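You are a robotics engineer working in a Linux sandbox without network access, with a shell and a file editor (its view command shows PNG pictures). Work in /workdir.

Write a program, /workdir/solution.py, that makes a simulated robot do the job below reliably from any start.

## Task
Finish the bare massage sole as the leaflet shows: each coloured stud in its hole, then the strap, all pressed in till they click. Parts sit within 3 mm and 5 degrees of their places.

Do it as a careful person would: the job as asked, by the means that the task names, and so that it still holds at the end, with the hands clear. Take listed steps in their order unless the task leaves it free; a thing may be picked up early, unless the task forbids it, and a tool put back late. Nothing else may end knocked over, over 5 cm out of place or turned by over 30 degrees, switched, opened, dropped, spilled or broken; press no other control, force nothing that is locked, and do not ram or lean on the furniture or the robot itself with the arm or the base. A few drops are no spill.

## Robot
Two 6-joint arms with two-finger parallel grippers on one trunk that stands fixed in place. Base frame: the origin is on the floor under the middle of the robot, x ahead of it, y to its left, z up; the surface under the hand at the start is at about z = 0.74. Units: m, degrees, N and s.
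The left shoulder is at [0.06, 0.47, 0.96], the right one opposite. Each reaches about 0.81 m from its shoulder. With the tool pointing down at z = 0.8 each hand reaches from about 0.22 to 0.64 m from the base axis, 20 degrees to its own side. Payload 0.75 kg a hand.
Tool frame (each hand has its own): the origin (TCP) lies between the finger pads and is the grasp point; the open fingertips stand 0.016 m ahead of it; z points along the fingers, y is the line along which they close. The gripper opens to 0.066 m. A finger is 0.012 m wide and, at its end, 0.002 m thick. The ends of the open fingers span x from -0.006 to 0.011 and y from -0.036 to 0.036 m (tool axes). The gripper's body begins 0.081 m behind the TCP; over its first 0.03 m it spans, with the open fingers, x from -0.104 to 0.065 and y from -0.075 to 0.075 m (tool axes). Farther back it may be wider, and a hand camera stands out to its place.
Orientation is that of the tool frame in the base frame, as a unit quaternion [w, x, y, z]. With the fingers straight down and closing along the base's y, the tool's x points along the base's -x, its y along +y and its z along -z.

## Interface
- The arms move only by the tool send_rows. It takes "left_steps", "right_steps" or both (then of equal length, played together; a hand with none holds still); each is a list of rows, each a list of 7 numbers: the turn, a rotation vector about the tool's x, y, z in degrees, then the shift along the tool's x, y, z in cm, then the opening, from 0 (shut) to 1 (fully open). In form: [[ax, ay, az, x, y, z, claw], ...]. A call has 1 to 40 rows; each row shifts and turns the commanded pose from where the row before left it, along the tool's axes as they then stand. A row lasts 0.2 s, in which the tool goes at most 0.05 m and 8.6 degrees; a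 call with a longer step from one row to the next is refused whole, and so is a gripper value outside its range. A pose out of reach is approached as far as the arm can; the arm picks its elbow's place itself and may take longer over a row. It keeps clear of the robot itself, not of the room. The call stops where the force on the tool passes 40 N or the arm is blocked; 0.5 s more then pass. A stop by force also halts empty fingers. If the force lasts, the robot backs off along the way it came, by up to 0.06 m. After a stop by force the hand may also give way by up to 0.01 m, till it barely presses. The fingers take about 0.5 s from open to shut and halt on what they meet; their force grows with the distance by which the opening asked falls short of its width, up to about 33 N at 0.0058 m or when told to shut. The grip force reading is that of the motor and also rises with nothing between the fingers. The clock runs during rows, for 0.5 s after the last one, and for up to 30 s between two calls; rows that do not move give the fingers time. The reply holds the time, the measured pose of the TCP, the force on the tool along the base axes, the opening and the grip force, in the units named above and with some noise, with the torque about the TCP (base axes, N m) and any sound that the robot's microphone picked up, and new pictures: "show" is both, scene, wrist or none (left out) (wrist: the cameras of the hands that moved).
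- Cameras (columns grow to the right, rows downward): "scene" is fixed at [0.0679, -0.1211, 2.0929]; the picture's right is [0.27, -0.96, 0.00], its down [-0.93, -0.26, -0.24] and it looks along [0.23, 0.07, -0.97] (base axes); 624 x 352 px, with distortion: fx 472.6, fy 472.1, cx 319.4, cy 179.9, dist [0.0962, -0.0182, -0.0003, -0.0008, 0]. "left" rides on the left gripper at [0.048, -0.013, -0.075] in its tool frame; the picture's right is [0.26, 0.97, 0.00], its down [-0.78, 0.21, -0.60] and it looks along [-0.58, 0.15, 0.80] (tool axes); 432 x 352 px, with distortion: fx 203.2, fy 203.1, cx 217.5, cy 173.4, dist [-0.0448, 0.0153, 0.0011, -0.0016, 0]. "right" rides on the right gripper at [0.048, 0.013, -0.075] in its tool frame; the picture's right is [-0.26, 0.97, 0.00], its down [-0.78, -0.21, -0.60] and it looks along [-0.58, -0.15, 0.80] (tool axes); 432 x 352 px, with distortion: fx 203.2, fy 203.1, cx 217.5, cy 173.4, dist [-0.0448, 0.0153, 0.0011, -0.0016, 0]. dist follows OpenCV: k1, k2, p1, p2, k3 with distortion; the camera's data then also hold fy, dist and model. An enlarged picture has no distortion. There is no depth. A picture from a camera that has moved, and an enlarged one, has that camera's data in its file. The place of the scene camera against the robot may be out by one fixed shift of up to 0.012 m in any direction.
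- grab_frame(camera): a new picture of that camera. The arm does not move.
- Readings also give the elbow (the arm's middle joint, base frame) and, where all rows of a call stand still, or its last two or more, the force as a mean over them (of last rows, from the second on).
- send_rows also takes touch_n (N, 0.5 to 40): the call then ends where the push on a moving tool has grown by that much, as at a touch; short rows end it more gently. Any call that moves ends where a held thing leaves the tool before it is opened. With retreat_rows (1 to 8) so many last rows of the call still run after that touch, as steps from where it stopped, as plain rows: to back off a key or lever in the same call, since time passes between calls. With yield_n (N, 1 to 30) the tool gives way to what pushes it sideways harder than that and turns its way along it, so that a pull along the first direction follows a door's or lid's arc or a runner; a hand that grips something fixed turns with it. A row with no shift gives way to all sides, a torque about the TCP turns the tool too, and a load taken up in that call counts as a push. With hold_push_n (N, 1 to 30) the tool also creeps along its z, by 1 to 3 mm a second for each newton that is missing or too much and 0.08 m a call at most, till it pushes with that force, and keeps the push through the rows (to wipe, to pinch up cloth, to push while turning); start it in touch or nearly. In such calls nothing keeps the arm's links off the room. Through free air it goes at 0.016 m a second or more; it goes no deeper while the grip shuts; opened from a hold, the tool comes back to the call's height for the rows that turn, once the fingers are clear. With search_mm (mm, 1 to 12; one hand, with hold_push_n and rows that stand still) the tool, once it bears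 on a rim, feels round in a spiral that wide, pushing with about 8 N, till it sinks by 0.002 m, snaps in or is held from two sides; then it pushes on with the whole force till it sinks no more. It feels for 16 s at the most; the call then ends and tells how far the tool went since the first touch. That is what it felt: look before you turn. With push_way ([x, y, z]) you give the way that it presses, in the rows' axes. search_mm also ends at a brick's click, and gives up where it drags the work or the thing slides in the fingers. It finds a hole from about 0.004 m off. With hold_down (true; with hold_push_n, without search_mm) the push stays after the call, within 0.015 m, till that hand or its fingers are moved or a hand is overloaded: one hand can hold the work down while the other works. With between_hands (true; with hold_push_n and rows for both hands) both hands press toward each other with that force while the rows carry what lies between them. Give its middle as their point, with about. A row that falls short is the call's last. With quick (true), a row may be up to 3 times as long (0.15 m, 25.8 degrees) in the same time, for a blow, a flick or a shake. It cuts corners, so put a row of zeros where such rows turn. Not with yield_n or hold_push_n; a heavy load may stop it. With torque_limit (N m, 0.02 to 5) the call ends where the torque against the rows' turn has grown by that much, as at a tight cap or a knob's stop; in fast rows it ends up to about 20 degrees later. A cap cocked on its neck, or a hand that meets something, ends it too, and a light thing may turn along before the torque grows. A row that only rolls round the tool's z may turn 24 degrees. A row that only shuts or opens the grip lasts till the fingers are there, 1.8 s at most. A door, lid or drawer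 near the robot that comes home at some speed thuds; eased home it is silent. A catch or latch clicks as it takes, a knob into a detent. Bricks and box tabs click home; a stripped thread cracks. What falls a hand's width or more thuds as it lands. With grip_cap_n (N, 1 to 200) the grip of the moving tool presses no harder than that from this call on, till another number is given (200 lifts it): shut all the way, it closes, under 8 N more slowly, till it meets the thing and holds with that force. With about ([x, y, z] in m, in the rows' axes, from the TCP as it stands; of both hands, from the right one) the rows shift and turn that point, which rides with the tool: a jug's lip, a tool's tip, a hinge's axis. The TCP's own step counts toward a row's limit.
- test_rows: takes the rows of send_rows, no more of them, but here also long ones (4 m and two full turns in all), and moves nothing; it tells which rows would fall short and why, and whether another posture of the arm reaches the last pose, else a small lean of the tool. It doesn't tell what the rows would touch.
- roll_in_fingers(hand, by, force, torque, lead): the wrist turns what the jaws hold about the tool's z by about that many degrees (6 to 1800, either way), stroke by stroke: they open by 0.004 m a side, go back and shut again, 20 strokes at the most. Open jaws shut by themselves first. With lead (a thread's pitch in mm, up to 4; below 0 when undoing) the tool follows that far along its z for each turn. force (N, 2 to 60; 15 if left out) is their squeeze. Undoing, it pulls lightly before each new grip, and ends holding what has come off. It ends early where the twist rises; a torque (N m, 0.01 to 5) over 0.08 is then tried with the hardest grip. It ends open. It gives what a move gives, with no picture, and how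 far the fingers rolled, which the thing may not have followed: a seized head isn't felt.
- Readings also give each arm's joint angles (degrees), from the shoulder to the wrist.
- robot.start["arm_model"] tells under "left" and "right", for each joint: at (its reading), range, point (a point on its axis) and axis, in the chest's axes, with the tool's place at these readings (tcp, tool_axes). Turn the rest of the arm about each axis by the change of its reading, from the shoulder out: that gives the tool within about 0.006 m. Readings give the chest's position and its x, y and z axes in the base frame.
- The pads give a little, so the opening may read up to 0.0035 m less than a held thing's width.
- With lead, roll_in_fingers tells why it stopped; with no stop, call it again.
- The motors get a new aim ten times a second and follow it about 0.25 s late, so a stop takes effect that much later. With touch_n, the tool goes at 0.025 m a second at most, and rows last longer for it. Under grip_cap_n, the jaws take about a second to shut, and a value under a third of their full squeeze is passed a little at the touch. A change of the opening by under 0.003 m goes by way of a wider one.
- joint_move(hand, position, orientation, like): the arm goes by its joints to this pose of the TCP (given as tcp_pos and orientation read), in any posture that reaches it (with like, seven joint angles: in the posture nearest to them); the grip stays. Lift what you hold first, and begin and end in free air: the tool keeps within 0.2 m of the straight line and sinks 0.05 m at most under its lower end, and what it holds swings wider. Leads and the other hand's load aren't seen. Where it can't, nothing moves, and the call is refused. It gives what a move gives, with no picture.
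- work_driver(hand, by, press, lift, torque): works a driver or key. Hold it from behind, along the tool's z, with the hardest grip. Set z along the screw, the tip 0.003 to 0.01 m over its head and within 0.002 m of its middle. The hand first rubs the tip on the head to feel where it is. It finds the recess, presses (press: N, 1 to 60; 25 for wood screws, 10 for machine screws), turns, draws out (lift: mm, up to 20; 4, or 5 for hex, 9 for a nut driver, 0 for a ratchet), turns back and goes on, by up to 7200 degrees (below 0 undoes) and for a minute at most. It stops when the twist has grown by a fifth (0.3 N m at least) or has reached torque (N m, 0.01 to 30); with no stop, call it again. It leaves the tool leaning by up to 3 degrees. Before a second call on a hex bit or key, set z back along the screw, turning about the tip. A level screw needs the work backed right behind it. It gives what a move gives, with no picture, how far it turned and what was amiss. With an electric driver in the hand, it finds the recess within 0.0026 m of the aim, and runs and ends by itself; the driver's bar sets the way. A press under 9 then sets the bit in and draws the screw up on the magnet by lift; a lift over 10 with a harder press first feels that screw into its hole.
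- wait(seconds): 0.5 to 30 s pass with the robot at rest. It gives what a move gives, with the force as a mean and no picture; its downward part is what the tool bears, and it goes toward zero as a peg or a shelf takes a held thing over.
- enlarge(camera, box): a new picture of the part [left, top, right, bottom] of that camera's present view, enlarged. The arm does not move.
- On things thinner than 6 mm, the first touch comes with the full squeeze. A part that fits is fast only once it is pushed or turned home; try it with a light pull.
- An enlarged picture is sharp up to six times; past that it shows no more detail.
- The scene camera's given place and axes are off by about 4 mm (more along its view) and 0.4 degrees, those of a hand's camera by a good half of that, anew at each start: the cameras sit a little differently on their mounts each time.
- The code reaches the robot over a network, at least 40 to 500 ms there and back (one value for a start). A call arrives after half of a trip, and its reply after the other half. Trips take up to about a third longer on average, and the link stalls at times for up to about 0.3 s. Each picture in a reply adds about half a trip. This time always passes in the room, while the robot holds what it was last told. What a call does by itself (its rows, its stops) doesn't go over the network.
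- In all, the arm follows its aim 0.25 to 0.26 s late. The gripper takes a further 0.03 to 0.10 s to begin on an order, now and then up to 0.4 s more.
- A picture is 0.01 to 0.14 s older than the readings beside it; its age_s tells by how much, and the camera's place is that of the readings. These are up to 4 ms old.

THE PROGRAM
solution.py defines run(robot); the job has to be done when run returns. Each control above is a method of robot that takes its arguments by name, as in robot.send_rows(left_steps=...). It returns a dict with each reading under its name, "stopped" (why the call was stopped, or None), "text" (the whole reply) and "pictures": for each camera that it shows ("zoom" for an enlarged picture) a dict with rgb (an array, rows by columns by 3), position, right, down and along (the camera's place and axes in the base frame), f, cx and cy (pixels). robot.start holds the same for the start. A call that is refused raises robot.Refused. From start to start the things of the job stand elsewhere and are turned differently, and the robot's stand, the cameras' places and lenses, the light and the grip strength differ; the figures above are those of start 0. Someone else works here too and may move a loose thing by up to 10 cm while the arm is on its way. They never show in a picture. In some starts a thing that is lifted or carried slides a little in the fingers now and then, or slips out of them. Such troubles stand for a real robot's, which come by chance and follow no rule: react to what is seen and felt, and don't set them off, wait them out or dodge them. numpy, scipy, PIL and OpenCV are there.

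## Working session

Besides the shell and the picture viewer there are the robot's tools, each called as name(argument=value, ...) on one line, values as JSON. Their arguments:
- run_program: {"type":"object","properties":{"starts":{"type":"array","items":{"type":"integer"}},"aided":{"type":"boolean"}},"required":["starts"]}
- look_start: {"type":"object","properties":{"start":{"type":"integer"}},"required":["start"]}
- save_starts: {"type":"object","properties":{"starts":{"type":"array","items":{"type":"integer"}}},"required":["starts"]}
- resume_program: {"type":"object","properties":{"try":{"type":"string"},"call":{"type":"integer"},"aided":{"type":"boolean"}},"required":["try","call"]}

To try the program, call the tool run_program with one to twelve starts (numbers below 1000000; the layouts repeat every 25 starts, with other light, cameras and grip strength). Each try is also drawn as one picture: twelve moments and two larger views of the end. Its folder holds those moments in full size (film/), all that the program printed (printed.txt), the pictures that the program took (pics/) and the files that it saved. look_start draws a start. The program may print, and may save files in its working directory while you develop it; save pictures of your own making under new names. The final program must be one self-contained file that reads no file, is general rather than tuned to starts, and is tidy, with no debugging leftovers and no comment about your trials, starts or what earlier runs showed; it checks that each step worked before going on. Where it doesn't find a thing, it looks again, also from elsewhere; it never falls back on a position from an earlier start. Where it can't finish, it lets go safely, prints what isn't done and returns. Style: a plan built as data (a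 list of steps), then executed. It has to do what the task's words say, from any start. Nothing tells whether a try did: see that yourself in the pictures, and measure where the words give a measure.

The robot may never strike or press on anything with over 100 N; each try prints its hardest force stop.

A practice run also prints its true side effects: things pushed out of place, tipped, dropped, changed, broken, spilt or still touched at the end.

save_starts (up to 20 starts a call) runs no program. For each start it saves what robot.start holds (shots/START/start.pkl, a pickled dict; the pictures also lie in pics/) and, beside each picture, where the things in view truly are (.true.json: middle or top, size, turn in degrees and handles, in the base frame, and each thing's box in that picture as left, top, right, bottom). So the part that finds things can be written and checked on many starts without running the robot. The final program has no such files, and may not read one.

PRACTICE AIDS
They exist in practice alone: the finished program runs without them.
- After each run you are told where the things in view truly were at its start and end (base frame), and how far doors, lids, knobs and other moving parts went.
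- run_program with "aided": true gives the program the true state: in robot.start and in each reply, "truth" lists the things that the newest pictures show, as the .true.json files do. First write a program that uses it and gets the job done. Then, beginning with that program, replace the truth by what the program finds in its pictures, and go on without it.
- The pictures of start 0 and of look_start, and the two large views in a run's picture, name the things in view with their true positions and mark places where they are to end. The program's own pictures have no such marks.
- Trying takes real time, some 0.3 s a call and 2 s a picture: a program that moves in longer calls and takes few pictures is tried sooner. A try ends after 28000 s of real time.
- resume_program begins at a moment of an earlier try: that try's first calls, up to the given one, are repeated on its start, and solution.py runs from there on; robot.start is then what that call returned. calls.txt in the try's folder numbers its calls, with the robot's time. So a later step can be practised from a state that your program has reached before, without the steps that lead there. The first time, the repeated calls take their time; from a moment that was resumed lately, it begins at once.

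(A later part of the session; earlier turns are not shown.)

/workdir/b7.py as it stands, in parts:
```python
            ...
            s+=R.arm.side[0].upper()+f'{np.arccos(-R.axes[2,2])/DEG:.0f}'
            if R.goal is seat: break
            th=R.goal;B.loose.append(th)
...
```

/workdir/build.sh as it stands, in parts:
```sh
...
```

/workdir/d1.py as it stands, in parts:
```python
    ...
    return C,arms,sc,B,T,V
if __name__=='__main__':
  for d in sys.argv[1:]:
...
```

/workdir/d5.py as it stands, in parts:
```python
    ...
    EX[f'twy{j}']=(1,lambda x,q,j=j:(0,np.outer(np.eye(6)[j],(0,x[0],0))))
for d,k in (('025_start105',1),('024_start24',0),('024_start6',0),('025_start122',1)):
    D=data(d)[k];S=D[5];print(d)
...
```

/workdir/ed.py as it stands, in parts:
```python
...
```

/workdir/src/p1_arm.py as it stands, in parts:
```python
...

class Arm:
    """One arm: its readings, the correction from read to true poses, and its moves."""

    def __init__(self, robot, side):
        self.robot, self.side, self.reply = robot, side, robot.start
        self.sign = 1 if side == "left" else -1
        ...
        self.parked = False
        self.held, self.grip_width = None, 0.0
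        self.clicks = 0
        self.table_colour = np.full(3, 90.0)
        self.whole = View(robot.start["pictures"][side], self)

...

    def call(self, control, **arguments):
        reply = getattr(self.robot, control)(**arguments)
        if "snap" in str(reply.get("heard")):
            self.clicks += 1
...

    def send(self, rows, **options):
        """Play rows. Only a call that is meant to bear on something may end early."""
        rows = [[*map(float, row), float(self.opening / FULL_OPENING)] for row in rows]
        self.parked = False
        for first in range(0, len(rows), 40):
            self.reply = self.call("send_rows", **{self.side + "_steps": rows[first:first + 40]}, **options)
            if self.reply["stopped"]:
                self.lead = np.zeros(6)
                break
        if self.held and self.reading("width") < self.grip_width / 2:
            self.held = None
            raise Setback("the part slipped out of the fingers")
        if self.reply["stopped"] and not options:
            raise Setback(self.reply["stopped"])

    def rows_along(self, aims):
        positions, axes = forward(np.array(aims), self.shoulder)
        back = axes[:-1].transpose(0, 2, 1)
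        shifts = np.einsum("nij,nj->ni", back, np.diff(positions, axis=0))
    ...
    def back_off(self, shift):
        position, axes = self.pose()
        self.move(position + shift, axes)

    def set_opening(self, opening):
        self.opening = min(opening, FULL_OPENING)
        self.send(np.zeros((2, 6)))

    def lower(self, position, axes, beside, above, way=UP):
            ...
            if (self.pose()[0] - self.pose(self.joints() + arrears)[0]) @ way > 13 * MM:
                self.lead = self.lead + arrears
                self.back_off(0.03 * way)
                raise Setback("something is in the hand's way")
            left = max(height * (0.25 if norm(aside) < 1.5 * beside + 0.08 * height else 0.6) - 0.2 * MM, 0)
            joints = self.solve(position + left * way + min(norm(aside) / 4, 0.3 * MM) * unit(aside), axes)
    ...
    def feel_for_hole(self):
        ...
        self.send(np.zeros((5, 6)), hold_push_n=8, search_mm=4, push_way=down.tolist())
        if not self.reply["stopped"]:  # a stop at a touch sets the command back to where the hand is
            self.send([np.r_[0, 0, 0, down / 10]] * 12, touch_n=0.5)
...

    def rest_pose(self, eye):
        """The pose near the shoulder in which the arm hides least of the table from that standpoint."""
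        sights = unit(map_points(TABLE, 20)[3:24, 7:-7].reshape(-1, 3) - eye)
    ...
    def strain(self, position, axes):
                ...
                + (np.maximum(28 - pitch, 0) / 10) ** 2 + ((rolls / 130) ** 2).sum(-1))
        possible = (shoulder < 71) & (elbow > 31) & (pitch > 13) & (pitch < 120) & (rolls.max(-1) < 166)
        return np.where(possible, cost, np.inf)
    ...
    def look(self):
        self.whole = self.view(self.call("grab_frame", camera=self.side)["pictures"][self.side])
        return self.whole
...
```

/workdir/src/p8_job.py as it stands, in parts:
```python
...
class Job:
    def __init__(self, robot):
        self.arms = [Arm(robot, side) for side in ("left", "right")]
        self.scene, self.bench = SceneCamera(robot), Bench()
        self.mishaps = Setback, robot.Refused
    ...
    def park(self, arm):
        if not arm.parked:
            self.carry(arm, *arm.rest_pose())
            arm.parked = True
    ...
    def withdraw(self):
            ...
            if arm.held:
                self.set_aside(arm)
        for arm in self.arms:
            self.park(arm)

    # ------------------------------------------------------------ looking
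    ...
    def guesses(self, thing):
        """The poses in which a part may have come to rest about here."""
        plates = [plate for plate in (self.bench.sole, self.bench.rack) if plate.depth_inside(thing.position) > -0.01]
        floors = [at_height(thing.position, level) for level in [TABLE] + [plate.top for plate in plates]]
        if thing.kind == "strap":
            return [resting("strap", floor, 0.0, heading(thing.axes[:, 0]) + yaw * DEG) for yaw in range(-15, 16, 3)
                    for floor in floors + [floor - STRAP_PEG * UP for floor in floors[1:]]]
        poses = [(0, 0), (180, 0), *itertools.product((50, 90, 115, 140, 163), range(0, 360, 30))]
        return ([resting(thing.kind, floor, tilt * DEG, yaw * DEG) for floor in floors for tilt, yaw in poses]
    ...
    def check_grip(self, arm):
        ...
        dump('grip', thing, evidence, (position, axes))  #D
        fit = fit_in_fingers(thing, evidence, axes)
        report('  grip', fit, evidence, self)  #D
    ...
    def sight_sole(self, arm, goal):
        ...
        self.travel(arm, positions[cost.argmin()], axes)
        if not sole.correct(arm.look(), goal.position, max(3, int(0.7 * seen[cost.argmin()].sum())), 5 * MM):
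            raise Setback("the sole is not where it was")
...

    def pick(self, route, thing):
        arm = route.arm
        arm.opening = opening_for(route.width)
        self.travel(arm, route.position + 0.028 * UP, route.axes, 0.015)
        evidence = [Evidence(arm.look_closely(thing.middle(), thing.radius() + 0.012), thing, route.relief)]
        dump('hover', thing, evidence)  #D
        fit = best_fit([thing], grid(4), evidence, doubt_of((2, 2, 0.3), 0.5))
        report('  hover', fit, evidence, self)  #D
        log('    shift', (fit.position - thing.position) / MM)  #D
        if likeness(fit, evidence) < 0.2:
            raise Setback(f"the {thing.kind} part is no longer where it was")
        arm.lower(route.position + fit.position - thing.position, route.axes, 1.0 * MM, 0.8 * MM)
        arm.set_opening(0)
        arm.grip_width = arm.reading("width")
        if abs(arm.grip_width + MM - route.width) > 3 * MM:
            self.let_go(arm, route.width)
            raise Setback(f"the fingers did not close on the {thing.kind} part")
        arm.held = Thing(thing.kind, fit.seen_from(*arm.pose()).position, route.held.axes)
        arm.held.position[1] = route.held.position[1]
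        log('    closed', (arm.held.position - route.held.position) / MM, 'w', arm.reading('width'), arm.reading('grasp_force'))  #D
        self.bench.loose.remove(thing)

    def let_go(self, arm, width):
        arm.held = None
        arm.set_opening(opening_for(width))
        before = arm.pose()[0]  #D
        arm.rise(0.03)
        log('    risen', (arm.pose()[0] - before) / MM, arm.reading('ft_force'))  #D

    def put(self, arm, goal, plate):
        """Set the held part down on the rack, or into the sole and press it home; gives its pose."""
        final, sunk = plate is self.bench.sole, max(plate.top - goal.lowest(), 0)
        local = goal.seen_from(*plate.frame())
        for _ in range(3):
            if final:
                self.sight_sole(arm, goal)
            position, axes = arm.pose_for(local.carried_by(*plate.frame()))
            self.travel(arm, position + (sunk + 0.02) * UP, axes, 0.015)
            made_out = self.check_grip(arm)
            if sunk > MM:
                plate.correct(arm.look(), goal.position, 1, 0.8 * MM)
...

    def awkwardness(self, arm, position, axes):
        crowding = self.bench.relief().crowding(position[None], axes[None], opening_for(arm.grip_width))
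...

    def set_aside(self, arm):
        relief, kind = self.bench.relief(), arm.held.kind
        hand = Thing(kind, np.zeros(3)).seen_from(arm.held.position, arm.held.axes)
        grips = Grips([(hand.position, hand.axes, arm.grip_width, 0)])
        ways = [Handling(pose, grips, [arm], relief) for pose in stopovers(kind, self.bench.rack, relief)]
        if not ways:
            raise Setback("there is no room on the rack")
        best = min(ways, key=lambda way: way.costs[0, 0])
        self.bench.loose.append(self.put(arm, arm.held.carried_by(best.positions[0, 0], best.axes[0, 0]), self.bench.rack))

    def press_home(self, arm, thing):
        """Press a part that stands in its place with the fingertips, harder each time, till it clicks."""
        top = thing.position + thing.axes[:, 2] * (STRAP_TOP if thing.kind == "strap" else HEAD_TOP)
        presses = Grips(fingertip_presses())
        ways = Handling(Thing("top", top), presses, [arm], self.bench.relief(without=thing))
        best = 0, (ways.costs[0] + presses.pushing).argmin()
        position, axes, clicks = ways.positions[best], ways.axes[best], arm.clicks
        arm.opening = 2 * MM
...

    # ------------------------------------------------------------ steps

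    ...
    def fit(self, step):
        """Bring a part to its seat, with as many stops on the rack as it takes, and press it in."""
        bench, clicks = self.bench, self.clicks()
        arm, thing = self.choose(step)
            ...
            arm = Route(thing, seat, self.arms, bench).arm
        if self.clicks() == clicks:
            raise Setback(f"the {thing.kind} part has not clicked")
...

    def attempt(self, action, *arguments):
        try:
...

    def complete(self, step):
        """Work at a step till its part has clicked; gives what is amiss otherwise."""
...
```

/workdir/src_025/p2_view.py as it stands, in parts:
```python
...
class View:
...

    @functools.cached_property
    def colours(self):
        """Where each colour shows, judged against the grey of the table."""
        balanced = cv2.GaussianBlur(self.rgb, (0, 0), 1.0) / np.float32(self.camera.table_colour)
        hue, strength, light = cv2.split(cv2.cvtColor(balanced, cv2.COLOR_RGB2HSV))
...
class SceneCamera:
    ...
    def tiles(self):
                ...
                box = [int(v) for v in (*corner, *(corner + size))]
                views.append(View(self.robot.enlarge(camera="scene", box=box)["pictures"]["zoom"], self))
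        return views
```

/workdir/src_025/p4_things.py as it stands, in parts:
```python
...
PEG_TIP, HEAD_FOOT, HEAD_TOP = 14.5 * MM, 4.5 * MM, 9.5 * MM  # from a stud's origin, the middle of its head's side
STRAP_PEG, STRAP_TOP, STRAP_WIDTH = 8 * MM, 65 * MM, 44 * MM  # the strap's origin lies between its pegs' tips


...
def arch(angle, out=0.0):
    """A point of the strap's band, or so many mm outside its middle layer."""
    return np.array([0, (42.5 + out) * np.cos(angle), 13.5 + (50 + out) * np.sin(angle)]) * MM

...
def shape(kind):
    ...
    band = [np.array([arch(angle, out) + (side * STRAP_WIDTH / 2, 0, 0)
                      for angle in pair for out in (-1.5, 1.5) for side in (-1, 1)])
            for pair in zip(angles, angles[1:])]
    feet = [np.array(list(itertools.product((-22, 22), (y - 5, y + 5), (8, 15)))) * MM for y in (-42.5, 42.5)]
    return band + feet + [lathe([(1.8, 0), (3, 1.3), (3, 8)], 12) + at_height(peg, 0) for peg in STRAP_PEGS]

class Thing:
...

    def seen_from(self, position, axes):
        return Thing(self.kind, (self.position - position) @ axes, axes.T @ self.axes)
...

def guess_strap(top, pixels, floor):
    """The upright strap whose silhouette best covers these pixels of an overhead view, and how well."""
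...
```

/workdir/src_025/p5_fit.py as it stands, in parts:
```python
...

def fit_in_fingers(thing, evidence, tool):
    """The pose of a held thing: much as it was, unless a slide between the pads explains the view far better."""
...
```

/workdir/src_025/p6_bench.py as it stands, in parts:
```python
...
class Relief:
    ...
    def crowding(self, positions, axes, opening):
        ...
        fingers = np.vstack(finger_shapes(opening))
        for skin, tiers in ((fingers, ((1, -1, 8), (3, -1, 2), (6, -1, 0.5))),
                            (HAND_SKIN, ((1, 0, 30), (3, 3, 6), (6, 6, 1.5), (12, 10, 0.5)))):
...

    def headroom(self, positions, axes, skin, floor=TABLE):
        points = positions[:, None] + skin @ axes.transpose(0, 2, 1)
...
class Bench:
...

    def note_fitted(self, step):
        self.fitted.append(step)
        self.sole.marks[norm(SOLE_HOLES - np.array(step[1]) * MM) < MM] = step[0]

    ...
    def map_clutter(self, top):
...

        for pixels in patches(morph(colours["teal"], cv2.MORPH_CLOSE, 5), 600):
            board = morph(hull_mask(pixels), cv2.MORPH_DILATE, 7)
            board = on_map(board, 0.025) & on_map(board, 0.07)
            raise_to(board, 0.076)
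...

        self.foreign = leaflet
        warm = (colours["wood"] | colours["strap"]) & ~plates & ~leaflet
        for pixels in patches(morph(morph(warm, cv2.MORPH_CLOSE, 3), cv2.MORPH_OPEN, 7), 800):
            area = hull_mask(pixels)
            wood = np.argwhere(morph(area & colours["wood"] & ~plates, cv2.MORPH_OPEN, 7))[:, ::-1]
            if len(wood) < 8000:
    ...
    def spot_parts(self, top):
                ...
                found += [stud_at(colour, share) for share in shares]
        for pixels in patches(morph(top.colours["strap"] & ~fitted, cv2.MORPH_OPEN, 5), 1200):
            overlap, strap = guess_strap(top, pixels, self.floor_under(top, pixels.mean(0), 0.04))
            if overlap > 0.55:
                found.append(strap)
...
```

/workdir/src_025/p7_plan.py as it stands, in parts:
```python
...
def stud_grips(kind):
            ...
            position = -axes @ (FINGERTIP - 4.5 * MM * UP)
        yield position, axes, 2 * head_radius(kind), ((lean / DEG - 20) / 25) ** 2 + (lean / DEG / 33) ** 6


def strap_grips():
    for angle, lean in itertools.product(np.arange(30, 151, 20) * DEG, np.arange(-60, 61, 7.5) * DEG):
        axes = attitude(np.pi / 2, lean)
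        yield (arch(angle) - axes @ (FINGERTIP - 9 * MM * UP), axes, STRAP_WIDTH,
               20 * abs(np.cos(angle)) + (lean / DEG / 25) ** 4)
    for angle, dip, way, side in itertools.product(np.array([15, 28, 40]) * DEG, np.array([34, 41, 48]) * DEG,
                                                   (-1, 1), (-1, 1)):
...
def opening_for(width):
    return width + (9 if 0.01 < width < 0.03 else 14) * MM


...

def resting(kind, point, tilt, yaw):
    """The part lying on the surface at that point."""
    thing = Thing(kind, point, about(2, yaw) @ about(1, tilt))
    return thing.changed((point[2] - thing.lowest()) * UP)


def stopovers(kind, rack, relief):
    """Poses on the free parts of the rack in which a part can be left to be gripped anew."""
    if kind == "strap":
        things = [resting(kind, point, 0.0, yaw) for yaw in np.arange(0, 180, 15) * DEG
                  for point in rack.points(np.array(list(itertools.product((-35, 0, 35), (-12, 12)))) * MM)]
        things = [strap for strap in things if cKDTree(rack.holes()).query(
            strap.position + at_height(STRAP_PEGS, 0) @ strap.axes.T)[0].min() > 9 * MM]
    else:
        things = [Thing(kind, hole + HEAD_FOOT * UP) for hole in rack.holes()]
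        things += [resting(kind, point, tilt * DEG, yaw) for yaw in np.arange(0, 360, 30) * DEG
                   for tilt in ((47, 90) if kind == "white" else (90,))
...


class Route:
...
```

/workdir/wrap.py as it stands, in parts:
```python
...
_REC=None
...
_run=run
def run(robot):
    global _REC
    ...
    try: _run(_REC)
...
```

```bash
cd /workdir
cat > /tmp/e.py <<'E'
from ed import *
sub('p1','''class Arm:
    """One arm: its readings, the correction from read to true poses, and its moves."""

    def __init__(self, robot, side):
        self.robot, self.side, self.reply = robot, side, robot.start''','''class Link:
    """Makes the calls to the robot, and listens for parts that click in or pop loose again."""

    def __init__(self, robot):
        self.robot, self.start = robot, robot.start
        self.clicks = self.pops = 0

    def call(self, control, **arguments):
        reply = getattr(self.robot, control)(**arguments)
        self.clicks += str(reply.get("heard")).count("snap")
        self.pops += str(reply.get("heard")).count("pop")
        return reply

    def fastened(self):
        return self.clicks - self.pops


class Arm:
    """One arm: its readings, the correction from read to true poses, and its moves."""

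    def __init__(self, link, side):
        self.link, self.side, self.reply = link, side, link.start''')
sub('p1','''        self.held, self.grip_width = None, 0.0
        self.clicks = 0
''','''        self.held = None  # the part in the fingers, in the tool frame
        self.grip_width = 0.0  # of the part that the fingers are at
        self.failed_grips = []
''')
sub('p1','View(robot.start["pictures"][side], self)','View(link.start["pictures"][side], self)')
between('p1','''    def call(self, control, **arguments):
        reply = getattr(self.robot, control)(**arguments)
        if "snap"''','    def rows_along','''    def send(self, rows, **options):
        """Play rows. Only a call that is meant to bear on something may end early."""
        rows, clicks = [[*map(float, row), float(self.opening / FULL_OPENING)] for row in rows], self.link.clicks
        self.parked = False
        for first in range(0, len(rows), 40):
            self.reply = self.link.call("send_rows", **{self.side + "_steps": rows[first:first + 40]}, **options)
            if self.reply["stopped"]:
                self.lead = np.zeros(6)
                break
        if self.link.clicks > clicks:
            self.held = None  # it belongs to the sole now
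        if self.held and self.reading("width") < self.grip_width / 5:
            self.held = None
            raise Setback("the part slipped out of the fingers")
        if self.reply["stopped"] and not options:
            raise Setback(self.reply["stopped"])

''')
s=open('src/p1_arm.py').read().replace('self.view(self.call(','self.view(self.link.call(');open('src/p1_arm.py','w').write(s)
sub('p1','''        position, axes = self.pose()
        self.move(position + shift, axes)
''','''        position, axes = self.pose()
        for _ in range(3):
            if (self.pose()[0] - position) @ shift < 0.75 * shift @ shift:
                self.move(position + shift, axes)
        log('    risen', (self.pose()[0] - position - shift) / MM, self.reading('ft_force'))  #D
''')
between('p1','        if not self.reply["stopped"]:  # a stop at a touch','\n    def rest_pose','')
sub('p1','''                self.lead = self.lead + arrears
                self.back_off(0.03 * way)
                raise Setback("something is in the hand's way")
''','''                self.lead = self.lead + arrears  # the hand bears on something
                log('    blocked', error / MM, self.reading('ft_force'))  #D
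                break
''')
sub('p1','''        possible = (shoulder''','''        for place, frame in self.failed_grips:
            cost = cost + 8 * (norm(position - place) < 0.012) * (abs((axes * frame).sum(-2)).min(-1) > 0.93)
        possible = (shoulder''')
sub('p2','''    def __init__(self, robot):
        self.robot, self.errors, self.table_colour = robot, np.zeros(6), np.full(3, 90.0)
        self.whole = View(robot.start["pictures"]["scene"], self)''','''    def __init__(self, link):
        self.link, self.errors, self.table_colour = link, np.zeros(6), np.full(3, 90.0)
        self.whole = View(link.start["pictures"]["scene"], self)''')
sub('p2','self.robot.enlarge(camera="scene", box=box)','self.link.call("enlarge", camera="scene", box=box)')
# strap shape
sub('p4','8 * MM, 65 * MM, 44 * MM  # the','8 * MM, 64.8 * MM, 43.6 * MM  # the')
sub('p4','''    return np.array([0, (42.5 + out) * np.cos(angle), 13.5 + (50 + out) * np.sin(angle)]) * MM''',
'''    across, up = (np.sign(share) * abs(share) ** 0.8 for share in (np.cos(angle), np.sin(angle)))
    return np.array([0, (42.5 + out) * across, 14 + (49.2 + out) * up]) * MM''')
sub('p4','for out in (-1.5, 1.5)','for out in (-1.6, 1.6)')
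sub('p4','(-22, 22), (y - 5, y + 5), (8, 15)','(-21.8, 21.8), (y - 4.5, y + 4.5), (8.2, 14)')
sub('p4','[(1.8, 0), (3, 1.3), (3, 8)]','[(1.7, 0), (2.75, 1.3), (2.75, 8.2)]')
between('p4','def guess_strap',None,'''def resting(kind, point, tilt, yaw):
    """The part lying on a surface, with its middle over that point of it."""
    thing = Thing(kind, point, about(2, yaw) @ about(1, tilt))
    return thing.changed(at_height(point - thing.middle(), point[2] - thing.lowest()))


def guess_strap(top, pixels, floor, tilts=(0,)):
    """The strap whose silhouette best covers these pixels of an overhead view, and how well."""
    best, middle = (0, None), pixels.mean(0)
    for tilt in tilts:
        for yaw in range(0, 360 if tilt == 90 else 180, 5):
            strap = resting("strap", at_height(top.on_level(middle, floor + 0.03), floor), tilt * DEG, yaw * DEG)
            moments = cv2.moments(top.silhouette(strap.parts()))
            if moments["m00"]:
                gap = middle - np.array([moments["m10"], moments["m01"]]) / moments["m00"]
                strap = strap.changed(at_height(gap[::-1] * MM, 0))
                shared = float(top.silhouette(strap.parts())[pixels[:, 1], pixels[:, 0]].sum())
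                best = max(best, (shared / (moments["m00"] + len(pixels) - shared), strap), key=lambda b: b[0])
    return best


''')
between('p7','def resting(','def stopovers','')
between('p5','def fit_in_fingers','    log(','''def fit_in_fingers(thing, evidence, pads, tool):
    """The pose of a held thing: much as it was, unless a slide between the pads explains the view far better."""
    kept = refine(thing, evidence, doubt_of((0.4, 0.4, 0.4), (0.7, 1.5, 0.7)), tool)
    rolls = (-6, -3, 0, 3, 6) if thing.kind == "strap" else (0,)
    turns = [(tool[:, 1] * angle + thing.axes[:, 0] * roll) * DEG for angle in range(-40, 41, 5) for roll in rolls]
    guesses = [thing.changed((turn(by) - np.eye(3)) @ (thing.position - pads), by) for by in turns]
    slid = best_fit(guesses, grid(8)[:, [0, 2, 1]] @ tool.T, evidence, doubt_of((1, 0.5, 1), (1, 3, 1)), tool)
''')
sub('p7','''+ (lean / DEG / 33) ** 6
''','''+ (lean / DEG / 33) ** 6
    for bank in (-np.pi / 2, np.pi / 2):
        # From end to end, for a stud that lies too close beside something.
        axes = attitude(0.0, 0.0, bank)
        yield (HEAD_TOP - PEG_TIP) / 2 * UP - axes @ (FINGERTIP - 5.5 * MM * UP), axes, HEAD_TOP + PEG_TIP, 40.0
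''')
between('p7','    for angle, dip, way, side in','\n\n@functools.cache\ndef grips_for','''    angles, dips = np.array([16, 27, 40, 65, 90]) * DEG, np.array([-45, -20, 0, 20, 34, 41, 48]) * DEG
    for angle, dip, way, side in itertools.product(angles, dips, (-1, 1), (-1, 1)):
        # One finger inside and one outside the band, coming in over its edge.
        down = unit(arch(angle - DEG) - arch(angle + DEG))
        along, closing = np.sin(dip) * down + (way * np.cos(dip), 0, 0), side * np.cross(down, (1, 0, 0))
        axes = np.column_stack([np.cross(closing, along), closing, along])
        tip = arch(angle) + 5.5 * MM * np.tan(dip) * down - (way * (STRAP_WIDTH / 2 - 11 * MM), 0, 0)
        yield tip - axes @ FINGERTIP, axes, STRAP_THICKNESS, 40.0
''')
sub('p4',"# the strap's origin lies between its pegs' tips\n","# its origin lies between its pegs' tips\nSTRAP_THICKNESS = 3.2 * MM\n")
sub('p7','''    return width + (9 if 0.01 < width < 0.03 else 14) * MM
''','''    return width + (18 if width < 0.01 else 9 if width < 0.03 else 14) * MM


def way_in(axes, width):
    """The side from which the fingers come to a grip: from above, but along themselves to pinch the band."""
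    return -axes[:, 2] if width == STRAP_THICKNESS else UP
''')
between('p7','''    else:
        things = [Thing(kind, hole''','    return [thing for thing in things if','''        things += [resting(kind, rack.points(np.zeros(2)), np.pi / 2, yaw) for yaw in np.arange(0, 360, 20) * DEG]
    else:
        things = [Thing(kind, hole + HEAD_FOOT * UP) for hole in rack.holes()]
        poses = [(180, 0), *itertools.product((47, 90) if kind == "white" else (90,), range(0, 360, 30))]
        things += [resting(kind, point, tilt * DEG, yaw * DEG) for tilt, yaw in poses
                   for point in rack.points(np.array([(-46, 23), (-46, -23), (0, -23)]) * MM)]
''')
sub('p6','((1, -1, 8), (3, -1, 2), (6, -1, 0.5))','((0, -3, 15), (1, -1, 8), (3, -1, 2), (6, -1, 0.5))')
# job
sub('p8','''        self.arms = [Arm(robot, side) for side in ("left", "right")]
        self.scene, self.bench = SceneCamera(robot), Bench()''','''        self.link = Link(robot)
        self.arms = [Arm(self.link, side) for side in ("left", "right")]
        self.scene, self.bench = SceneCamera(self.link), Bench()''')
sub('p8','self.carry(arm, *arm.rest_pose())','self.carry(arm, *arm.rest_pose(self.scene.whole.origin))')
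sub('p8','''                self.set_aside(arm)
        for arm''','''                self.set_aside(arm)
            if arm.grip_width:
                self.let_go(arm)
        for arm''')
sub('p8','fit_in_fingers(thing, evidence, axes)','fit_in_fingers(thing, evidence, position + axes @ (FINGERTIP - 7 * MM * UP), axes)')
sub('p8','max(3, int(0.7 * seen','max(2, int(0.7 * seen')
between('p8','    def pick(self','    def awkwardness','''    def pick(self, route, thing):
        arm, way = route.arm, way_in(route.axes, route.width)
        arm.opening = opening_for(route.width)
        self.travel(arm, route.position + (0.028 if way is UP else 0.04) * way, route.axes, 0.015)
        evidence = [Evidence(arm.look_closely(thing.middle(), thing.radius() + 0.012), thing, route.relief)]
        dump('hover', thing, evidence)  #D
        fit = best_fit([thing], grid(4), evidence, doubt_of((2, 2, 0.3), 0.5))
        report('  hover', fit, evidence, self)  #D
        log('    shift', (fit.position - thing.position) / MM)  #D
        if likeness(fit, evidence) < 0.2:
            arm.failed_grips.append((route.position, route.axes))
            raise Setback(f"the {thing.kind} part is no longer seen where it was")
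        arm.grip_width = route.width
        arm.lower(route.position + fit.position - thing.position, route.axes, 1.3 * MM, 1.3 * MM, way)
        arm.set_opening(0)
        if abs(arm.reading("width") + MM - route.width) > min(3 * MM, route.width / 2):
            log('    missed', arm.reading('width'), arm.reading('grasp_force'))  #D
            arm.failed_grips.append((route.position, route.axes))
            raise Setback(f"the fingers did not close on the {thing.kind} part")
        arm.held = Thing(thing.kind, fit.seen_from(*arm.pose()).position, route.held.axes)
        arm.held.position[1] = route.held.position[1]
        log('    closed', (arm.held.position - route.held.position) / MM, 'w', arm.reading('width'), arm.reading('grasp_force'))  #D
        self.bench.loose.remove(thing)

    def let_go(self, arm):
        arm.held = None
        arm.set_opening(opening_for(arm.grip_width))
        arm.back_off(0.035 * way_in(arm.pose()[1], arm.grip_width))
        arm.grip_width = 0.0

    def put(self, arm, goal, plate):
        """Set the held part down on the rack, or into the sole and press it till it clicks; gives its pose."""
        final, sunk = plate is self.bench.sole, max(plate.top - goal.lowest(), 0)
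        local = goal.seen_from(*plate.frame())
        for tries_left in (2, 1, 0):
            if final:
                self.sight_sole(arm, goal)
            planned = arm.pose_for(local.carried_by(*plate.frame()))
            self.travel(arm, planned[0] + (sunk + 0.02) * UP, planned[1], 0.015)
            made_out = self.check_grip(arm)
            if sunk > MM:
                plate.correct(arm.look(), goal.position, 1, 0.8 * MM)
            goal = local.carried_by(*plate.frame())
            position, axes = arm.pose_for(goal)
            if final and not made_out or self.awkwardness(arm, position, axes) > self.awkwardness(arm, *planned) + 40:
                raise Setback(f"the {goal.kind} part has slid in the fingers")
            log('    put lean', round(np.arccos(-axes[2, 2]) / DEG))  #D
            arm.lower(position + (sunk + 2 * MM) * UP, axes, (0.7 if sunk > MM else 2.5) * MM, 2 * MM)
            short = arm.sink(position, axes)
            if arm.held and short > 4 * MM and sunk > MM:
                arm.feel_for_hole()
                short = arm.pose()[0][2] - position[2]
                log('    felt', (arm.pose()[0] - position) / MM, arm.reading('ft_force'))  #D
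            if not arm.held or short < 5 * MM or sunk < MM or not (final or tries_left):
                break
            arm.back_off(0.02 * UP)
        else:
            raise Setback(f"the {goal.kind} part does not go in")
        for force in (7, 13, 20):
            if final and arm.held:
                arm.press(force)
                log('    pushed', (arm.pose()[0] - position) / MM, arm.reading('ft_force'), arm.reply.get('heard'))  #D
        self.let_go(arm)
        return goal

''')
between('p8','    def set_aside','    def press_home','''    def set_aside(self, arm):
        """Put the held part on the rack, or straight down if that cannot be done."""
        relief, held = self.bench.relief(), arm.held
        hand = Thing(held.kind, np.zeros(3)).seen_from(held.position, held.axes)
        grips = Grips([(hand.position, hand.axes, arm.grip_width, 0)])
        ways = [Handling(pose, grips, [arm], relief) for pose in stopovers(held.kind, self.bench.rack, relief)]
        best = min(ways, key=lambda way: way.costs[0, 0], default=None)
        if best and best.costs[0, 0] < HOPELESS:
            goal = held.carried_by(best.positions[0, 0], best.axes[0, 0])
        else:
            goal = held.carried_by(*arm.pose())
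            goal = goal.changed((relief.under(goal) - goal.lowest()) * UP)
        self.bench.loose.append(self.put(arm, goal, self.bench.rack))

''')
sub('p6','''    def headroom(self''','''    def under(self, thing):
        return self.grown[6][cells(np.vstack(thing.parts()))].max()

    def headroom(self''')
sub('p7','relief.grown[6][cells(np.vstack(thing.parts()))].max() < rack.top + MM','relief.under(thing) < rack.top + MM')
between('p8','        position, axes, clicks = ways','    # ------------------------------------------------------------ steps','''        position, axes, clicks = ways.positions[best], ways.axes[best], self.link.clicks
        arm.opening = 2 * MM
        self.travel(arm, position + 0.02 * UP, axes, 0.015)
        arm.lower(position + 2 * MM * UP, axes, 1.0 * MM, 2 * MM)
        arm.sink(position, axes)
        for force in (8, 14, 20, 26):
            if self.link.clicks == clicks:
                arm.press(force)
                log('    tipped', force, (arm.pose()[0] - position) / MM, arm.reading('ft_force'), arm.reply.get('heard'))  #D
        self.bench.loose.remove(thing)
        arm.back_off(0.03 * UP)

''')
sub('p8','bench, clicks = self.bench, self.clicks()','bench, fastened = self.bench, self.link.fastened()')
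between('p8','        if self.clicks() == clicks:','    def attempt','''        if self.link.fastened() <= fastened:
            raise Setback(f"the {thing.kind} part has not clicked, or has popped loose")

''')
between('p8','    def complete(self',None,'''    def place(self, step):
        """Keep at a step till its part has clicked, or stands in its seat and has been pressed."""
        fastened = self.link.fastened()
        self.bench.note(step, fitted=False)
        for _ in range(ATTEMPTS):
            pressed = (not self.upset or self.attempt(self.survey)) and self.attempt(self.fit, step)
            if pressed or self.link.fastened() > fastened:
                self.bench.note(step, fitted=True)
                return True
        return False

    def complete(self, step):
        """Do a step, and press back any neighbour that pops loose meanwhile; gives what is amiss, if anything."""
        fastened, pops = self.link.fastened(), self.link.pops
        log('STEP', step)  #D
        for other in [step, step] + sorted(self.bench.fitted, key=lambda near: norm(np.subtract(near[1], step[1]))):
            if other is step or self.link.pops > pops and step[0] != "strap":
                if not self.place(other):
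                    return "it could not be put in" if other is step else "a neighbour has come out"
                if self.link.fastened() > fastened:
                    return None
                self.upset = True
        return "it is in its place, but was not heard to click and stay"


def run(robot):
    job = Job(robot)
    *studs, strap = PLAN
    amiss = dict.fromkeys(PLAN, "it was not begun")
    if any(job.attempt(job.calibrate) for _ in range(3)):
        for step in studs * 2:
            if step not in job.bench.fitted:
                amiss[step] = job.complete(step)
        if len(job.bench.fitted) == len(studs):
            amiss[strap] = job.complete(strap)
    any(job.attempt(job.withdraw) for _ in range(3))
    job.attempt(job.survey)  #D
    for (kind, place), fault in amiss.items():
        if fault:
            print(f"Not done: the {kind} part at {place} mm from the sole's middle; {fault}.")
    if not any(amiss.values()):
        print("All twelve studs and the strap have clicked home.")
''')
sub('p6','''    def note_fitted(self, step):
        self.fitted.append(step)
        self.sole.marks[norm(SOLE_HOLES - np.array(step[1]) * MM) < MM] = step[0]''','''    def note(self, step, fitted):
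        self.fitted = [other for other in self.fitted if other != step] + [step] * fitted
        self.sole.marks[norm(SOLE_HOLES - np.array(step[1]) * MM) < MM] = step[0] if fitted else "hole"''')
sub('p6','''        for pixels in patches(morph(colours["teal"], cv2.MORPH_CLOSE, 5), 600):
            board = morph(hull_mask(pixels), cv2.MORPH_DILATE, 7)
''','''        self.foreign = leaflet
        for pixels in patches(morph(colours["teal"], cv2.MORPH_CLOSE, 5), 600):
            self.foreign = self.foreign | hull_mask(pixels)
            board = morph(hull_mask(pixels), cv2.MORPH_DILATE, 7)
''')
sub('p6','''        self.foreign = leaflet
        warm''','''        warm''')
E
python3 -c "exec(open('/tmp/e.py').read())"; cat > d7.py <<'E'
from dv import *
def surveys(d):
    R=load(d);sc=SceneCamera(FR(R[0][2]));G=[]
    for i,c in enumerate(R):
        if c[0]=='enlarge' and c[1]['camera']=='scene':
            if not G or c[1]['box']==R[G[0][0]][1]['box']: G.append([])
            G[-1].append(i)
    return R,sc,G
def survey(R,sc,g,fitted=0):
    T=[View(pic(R[i]),sc) for i in g];B=Bench()
    for s in PLAN[:fitted]: B.note(s,True)
    B.rack.search(T);B.learn_table_colour(T);B.sole.search(T);top=Overhead(T,TABLE+PEG_TIP);B.map_clutter(top);B.loose=B.spot_parts(top);return B,top
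if __name__=='__main__':
    o=[]
    for d in ('025_start105','025_start122'):
        R,sc,G=surveys(d);B,top=survey(R,sc,G[-1],12);print([(t.kind,t.position) for t in B.loose])
        t=[t for t in R[G[-1][-1]][2]['truth']+R[G[-1][0]][2]['truth']+R[G[-1][2]][2]['truth'] if 'strap' in t['name']][0];i,j=cells(np.array(t['centre']));print(t['centre'],t['yaw'])
        sl=np.s_[i-80:i+80,j-80:j+80];o+=[cv2.resize(np.uint8(np.clip(top.rgb[sl]*1.6,0,255)),None,fx=2,fy=2),cv2.resize(np.uint8(top.colours['strap'][sl])[...,None].repeat(3,2)*255,None,fx=2,fy=2)]
        for px in patches(morph(top.colours['strap'],cv2.MORPH_OPEN,5),300): print(len(px),px.mean(0),[round(guess_strap(top,px,TABLE,(k,))[0],2) for k in(0,90,180)])
    mont(o,4,'v/a.png')
E
python3 d7.py
```

```text
    search 12 of 12
    search 16 of 16
[]
[0.588, 0.029, 0.762] -96.0
4379 [226.  311.9] [0.92, 0.4, 0.68]
2095 [541.1 390.8] [0.25, 0.76, 0.4]
816 [296.5 533.6] [0.17, 0.08, 0.17]
731 [406.  514.1] [0.16, 0.05, 0.16]
520 [199.3 512.2] [0.11, 0.05, 0.11]
    search 12 of 12
    search 16 of 16
[]
[0.664, -0.091, 0.762] 114.0
4615 [117.8 380. ] [0.95, 0.4, 0.7]
2465 [417.  488.9] [0.23, 0.87, 0.42]
845 [373.4 600. ] [0.18, 0.08, 0.22]
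811 [261.6 625.3] [0.25, 0.35, 0.29]
613 [160.9 607. ] [0.15, 0.1, 0.17]
```

View /workdir/v/a.png

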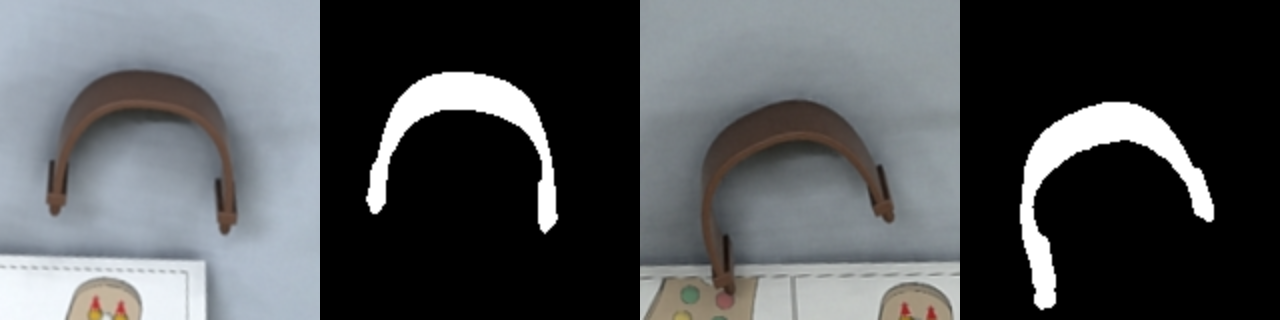

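```bash
cd /workdir && cat > /tmp/e.py <<'E'
from ed import *
sub('p6','''        for pixels in patches(morph(top.colours["strap"] & ~fitted, cv2.MORPH_OPEN, 5), 1200):
            overlap, strap = guess_strap(top, pixels, self.floor_under(top, pixels.mean(0), 0.04))
            if overlap > 0.55:''','''        for pixels in patches(morph(top.colours["strap"] & ~fitted, cv2.MORPH_OPEN, 5), 900):
            overlap, strap = guess_strap(top, pixels, self.floor_under(top, pixels.mean(0), 0.04), (0, 90, 180))
            if overlap > 0.55:''')
sub('p4','''    """The part lying on a surface, with its middle over that point of it."""
    thing = Thing(kind, point, about(2, yaw) @ about(1, tilt))
    return thing.changed(at_height(point - thing.middle(), point[2] - thing.lowest()))
''','''    return Thing(kind, point, about(2, yaw) @ about(1, tilt)).laid_on(point)
''')
sub('p4','''    def seen_from(self''','''    def laid_on(self, point):
        """The part lying on a surface, with its middle over that point of it."""
        return self.changed(at_height(point - self.middle(), point[2] - self.lowest()))

    def seen_from(self''')
sub('p8','''        plates = [plate for plate in (self.bench.sole, self.bench.rack) if plate.depth_inside(thing.position) > -0.01]
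        floors = [at_height(thing.position, level) for level in [TABLE] + [plate.top for plate in plates]]
        if thing.kind == "strap":
            return [resting("strap", floor, 0.0, heading(thing.axes[:, 0]) + yaw * DEG) for yaw in range(-15, 16, 3)
                    for floor in floors + [floor - STRAP_PEG * UP for floor in floors[1:]]]
''','''        plates = [plate for plate in (self.bench.sole, self.bench.rack) if plate.depth_inside(thing.middle()) > -0.01]
        floors = [at_height(thing.middle(), level) for level in [TABLE] + [plate.top for plate in plates]]
        if thing.kind == "strap":
            tilts = [(0, 0), (0, 180), *itertools.product((0, 1), (-18, -9, 9, 18))]
            return [Thing("strap", floor, about(2, yaw * DEG) @ thing.axes @ about(axis, tilt * DEG)).laid_on(floor)
                    for floor in floors + [floor - STRAP_PEG * UP for floor in floors[1:]]
                    for yaw in range(-16, 17, 4) for axis, tilt in tilts]
''')
s=open('wrap.py').read()
s=s.replace("def log(*a): print(f'[{_REC.n if _REC else 0}]',*a,file=_LOG,flush=True)","""_SB=[0]
def log(*a):
    print(f'[{_REC.n if _REC else 0}]',*a,file=_LOG,flush=True)
    if a[0]=='STEP': _SB.append(0)
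    _SB[-1]+=a[0]=='SETBACK'
    if a[0]=='SETBACK' and (_SB[-1]>=5 or sum(_SB)>=16): raise RuntimeError('dev cap')""")
open('wrap.py','w').write(s)
E
python3 -c "exec(open('/tmp/e.py').read())"
cat > x2.py <<'E'


def run(robot):
    job = Job(robot)
    any(job.attempt(job.calibrate) for _ in range(3))
    print(job.complete(PLAN[-1]))
    print(job.complete(PLAN[1]))
    job.attempt(job.survey)
E
./build.sh x2.py
sed -i 's/if R.goal is seat: break/if R.direct: break/' b7.py
cat > d8.py <<'E'
from b7 import *
for n in range(25):
    rb=FR.__new__(FR);rb.start=pickle.load(open(f'/workdir/shots/{n}/start.pkl','rb'));arms=[Arm(rb,s) for s in ('left','right')]
    B=bench_of(n);t=time.time();B.fitted=PLAN[:-1];th=[x for x in B.loose if x.kind=='strap'][0];B.loose=[th];seat=B.seat(PLAN[-1]);s=''
    for k in range(5):
        R=Route(th,seat,arms,B);s+=f' [{R.cost:.0f}]{R.arm.side[0]}{np.arccos(-R.axes[2,2])/DEG:.0f}'+'p'*(R.width<.01).item()+'S'*(R.goal.tilt()>1).item()
        if R.direct: break
        th=R.goal;B.loose=[th]
    print(n,s,round(time.time()-t),end=' |')
for yaw in range(0,360,60):
  for tilt in (90,180):
    th=resting('strap',np.array([.52,.08,TABLE]),tilt*DEG,yaw*DEG);B.loose=[th];s=''
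    for k in range(5):
        R=Route(th,seat,arms,B);s+=f' [{R.cost:.0f}]{R.arm.side[0]}{np.arccos(-R.axes[2,2])/DEG:.0f}'+'p'*(R.width<.01).item()+'S'*(R.goal.tilt()>1).item()
        if R.direct: break
        th=R.goal;B.loose=[th]
    print('\n',tilt,yaw,s,end='')
E
python3 d8.py
```

```text
0  [8]l23 [1]r15 2 |1  [8]r43p [0]r7 1 |2  [6]l30 2 |3  [6]l30 2 |4  [6]r30 2 |5  [11]l57p [1]r15 1 |6  [6]l23 [0]r8 2 |7  [8]l43p [0]r7 2 |8  [11]r60 [0]r0 1 |9  [5]r30 0 |10  [6]l23 [0]r8 2 |11  [4]l30 0 |12  [4]r30 0 |13  [7]l30 [0]r8 1 |14  [8]l30 [1]r15 1 |15  [8]l38 2 |16  [8]r45 [0]r0 1 |17  [11]l57p [1]r15 1 |18  [10]l45 [2]r23 1 |19  [6]l15 [0]r8 2 |20  [8]l38 2 |21  [8]r45 [0]r8 1 |22  [8]r43p [0]rnan 2 |23  [12]r57p [0]r8 1 |24  [9]l50p [0]r8 2 |
 90 0  [14]l20pS [8]r41p [0]r7
 180 0  [15]l46pS [8]l41p [0]r8
 90 60  [14]l20pS [8]l48p [0]r7
 180 60  [17]l49pS [8]l48p [0]r7
 90 120  [8]l48p [0]r8
 180 120  [71]l46pS [8]l48p [0]r7
 90 180  [8]l41p [1]r8
 180 180  [15]l46pS [8]l41p [0]r8
 90 240  [9]r48p [1]r15
 180 240  [17]l49pS [8]l48p [0]r7
 90 300  [14]l20pS [8]r41p [0]r8
 180 300  [71]l46pS [8]l48p [0]r7/workdir/d8.py:6: RuntimeWarning: invalid value encountered in arccos
  R=Route(th,seat,arms,B);s+=f' [{R.cost:.0f}]{R.arm.side[0]}{np.arccos(-R.axes[2,2])/DEG:.0f}'+'p'*(R.width<.01).item()+'S'*(R.goal.tilt()>1).item()
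```

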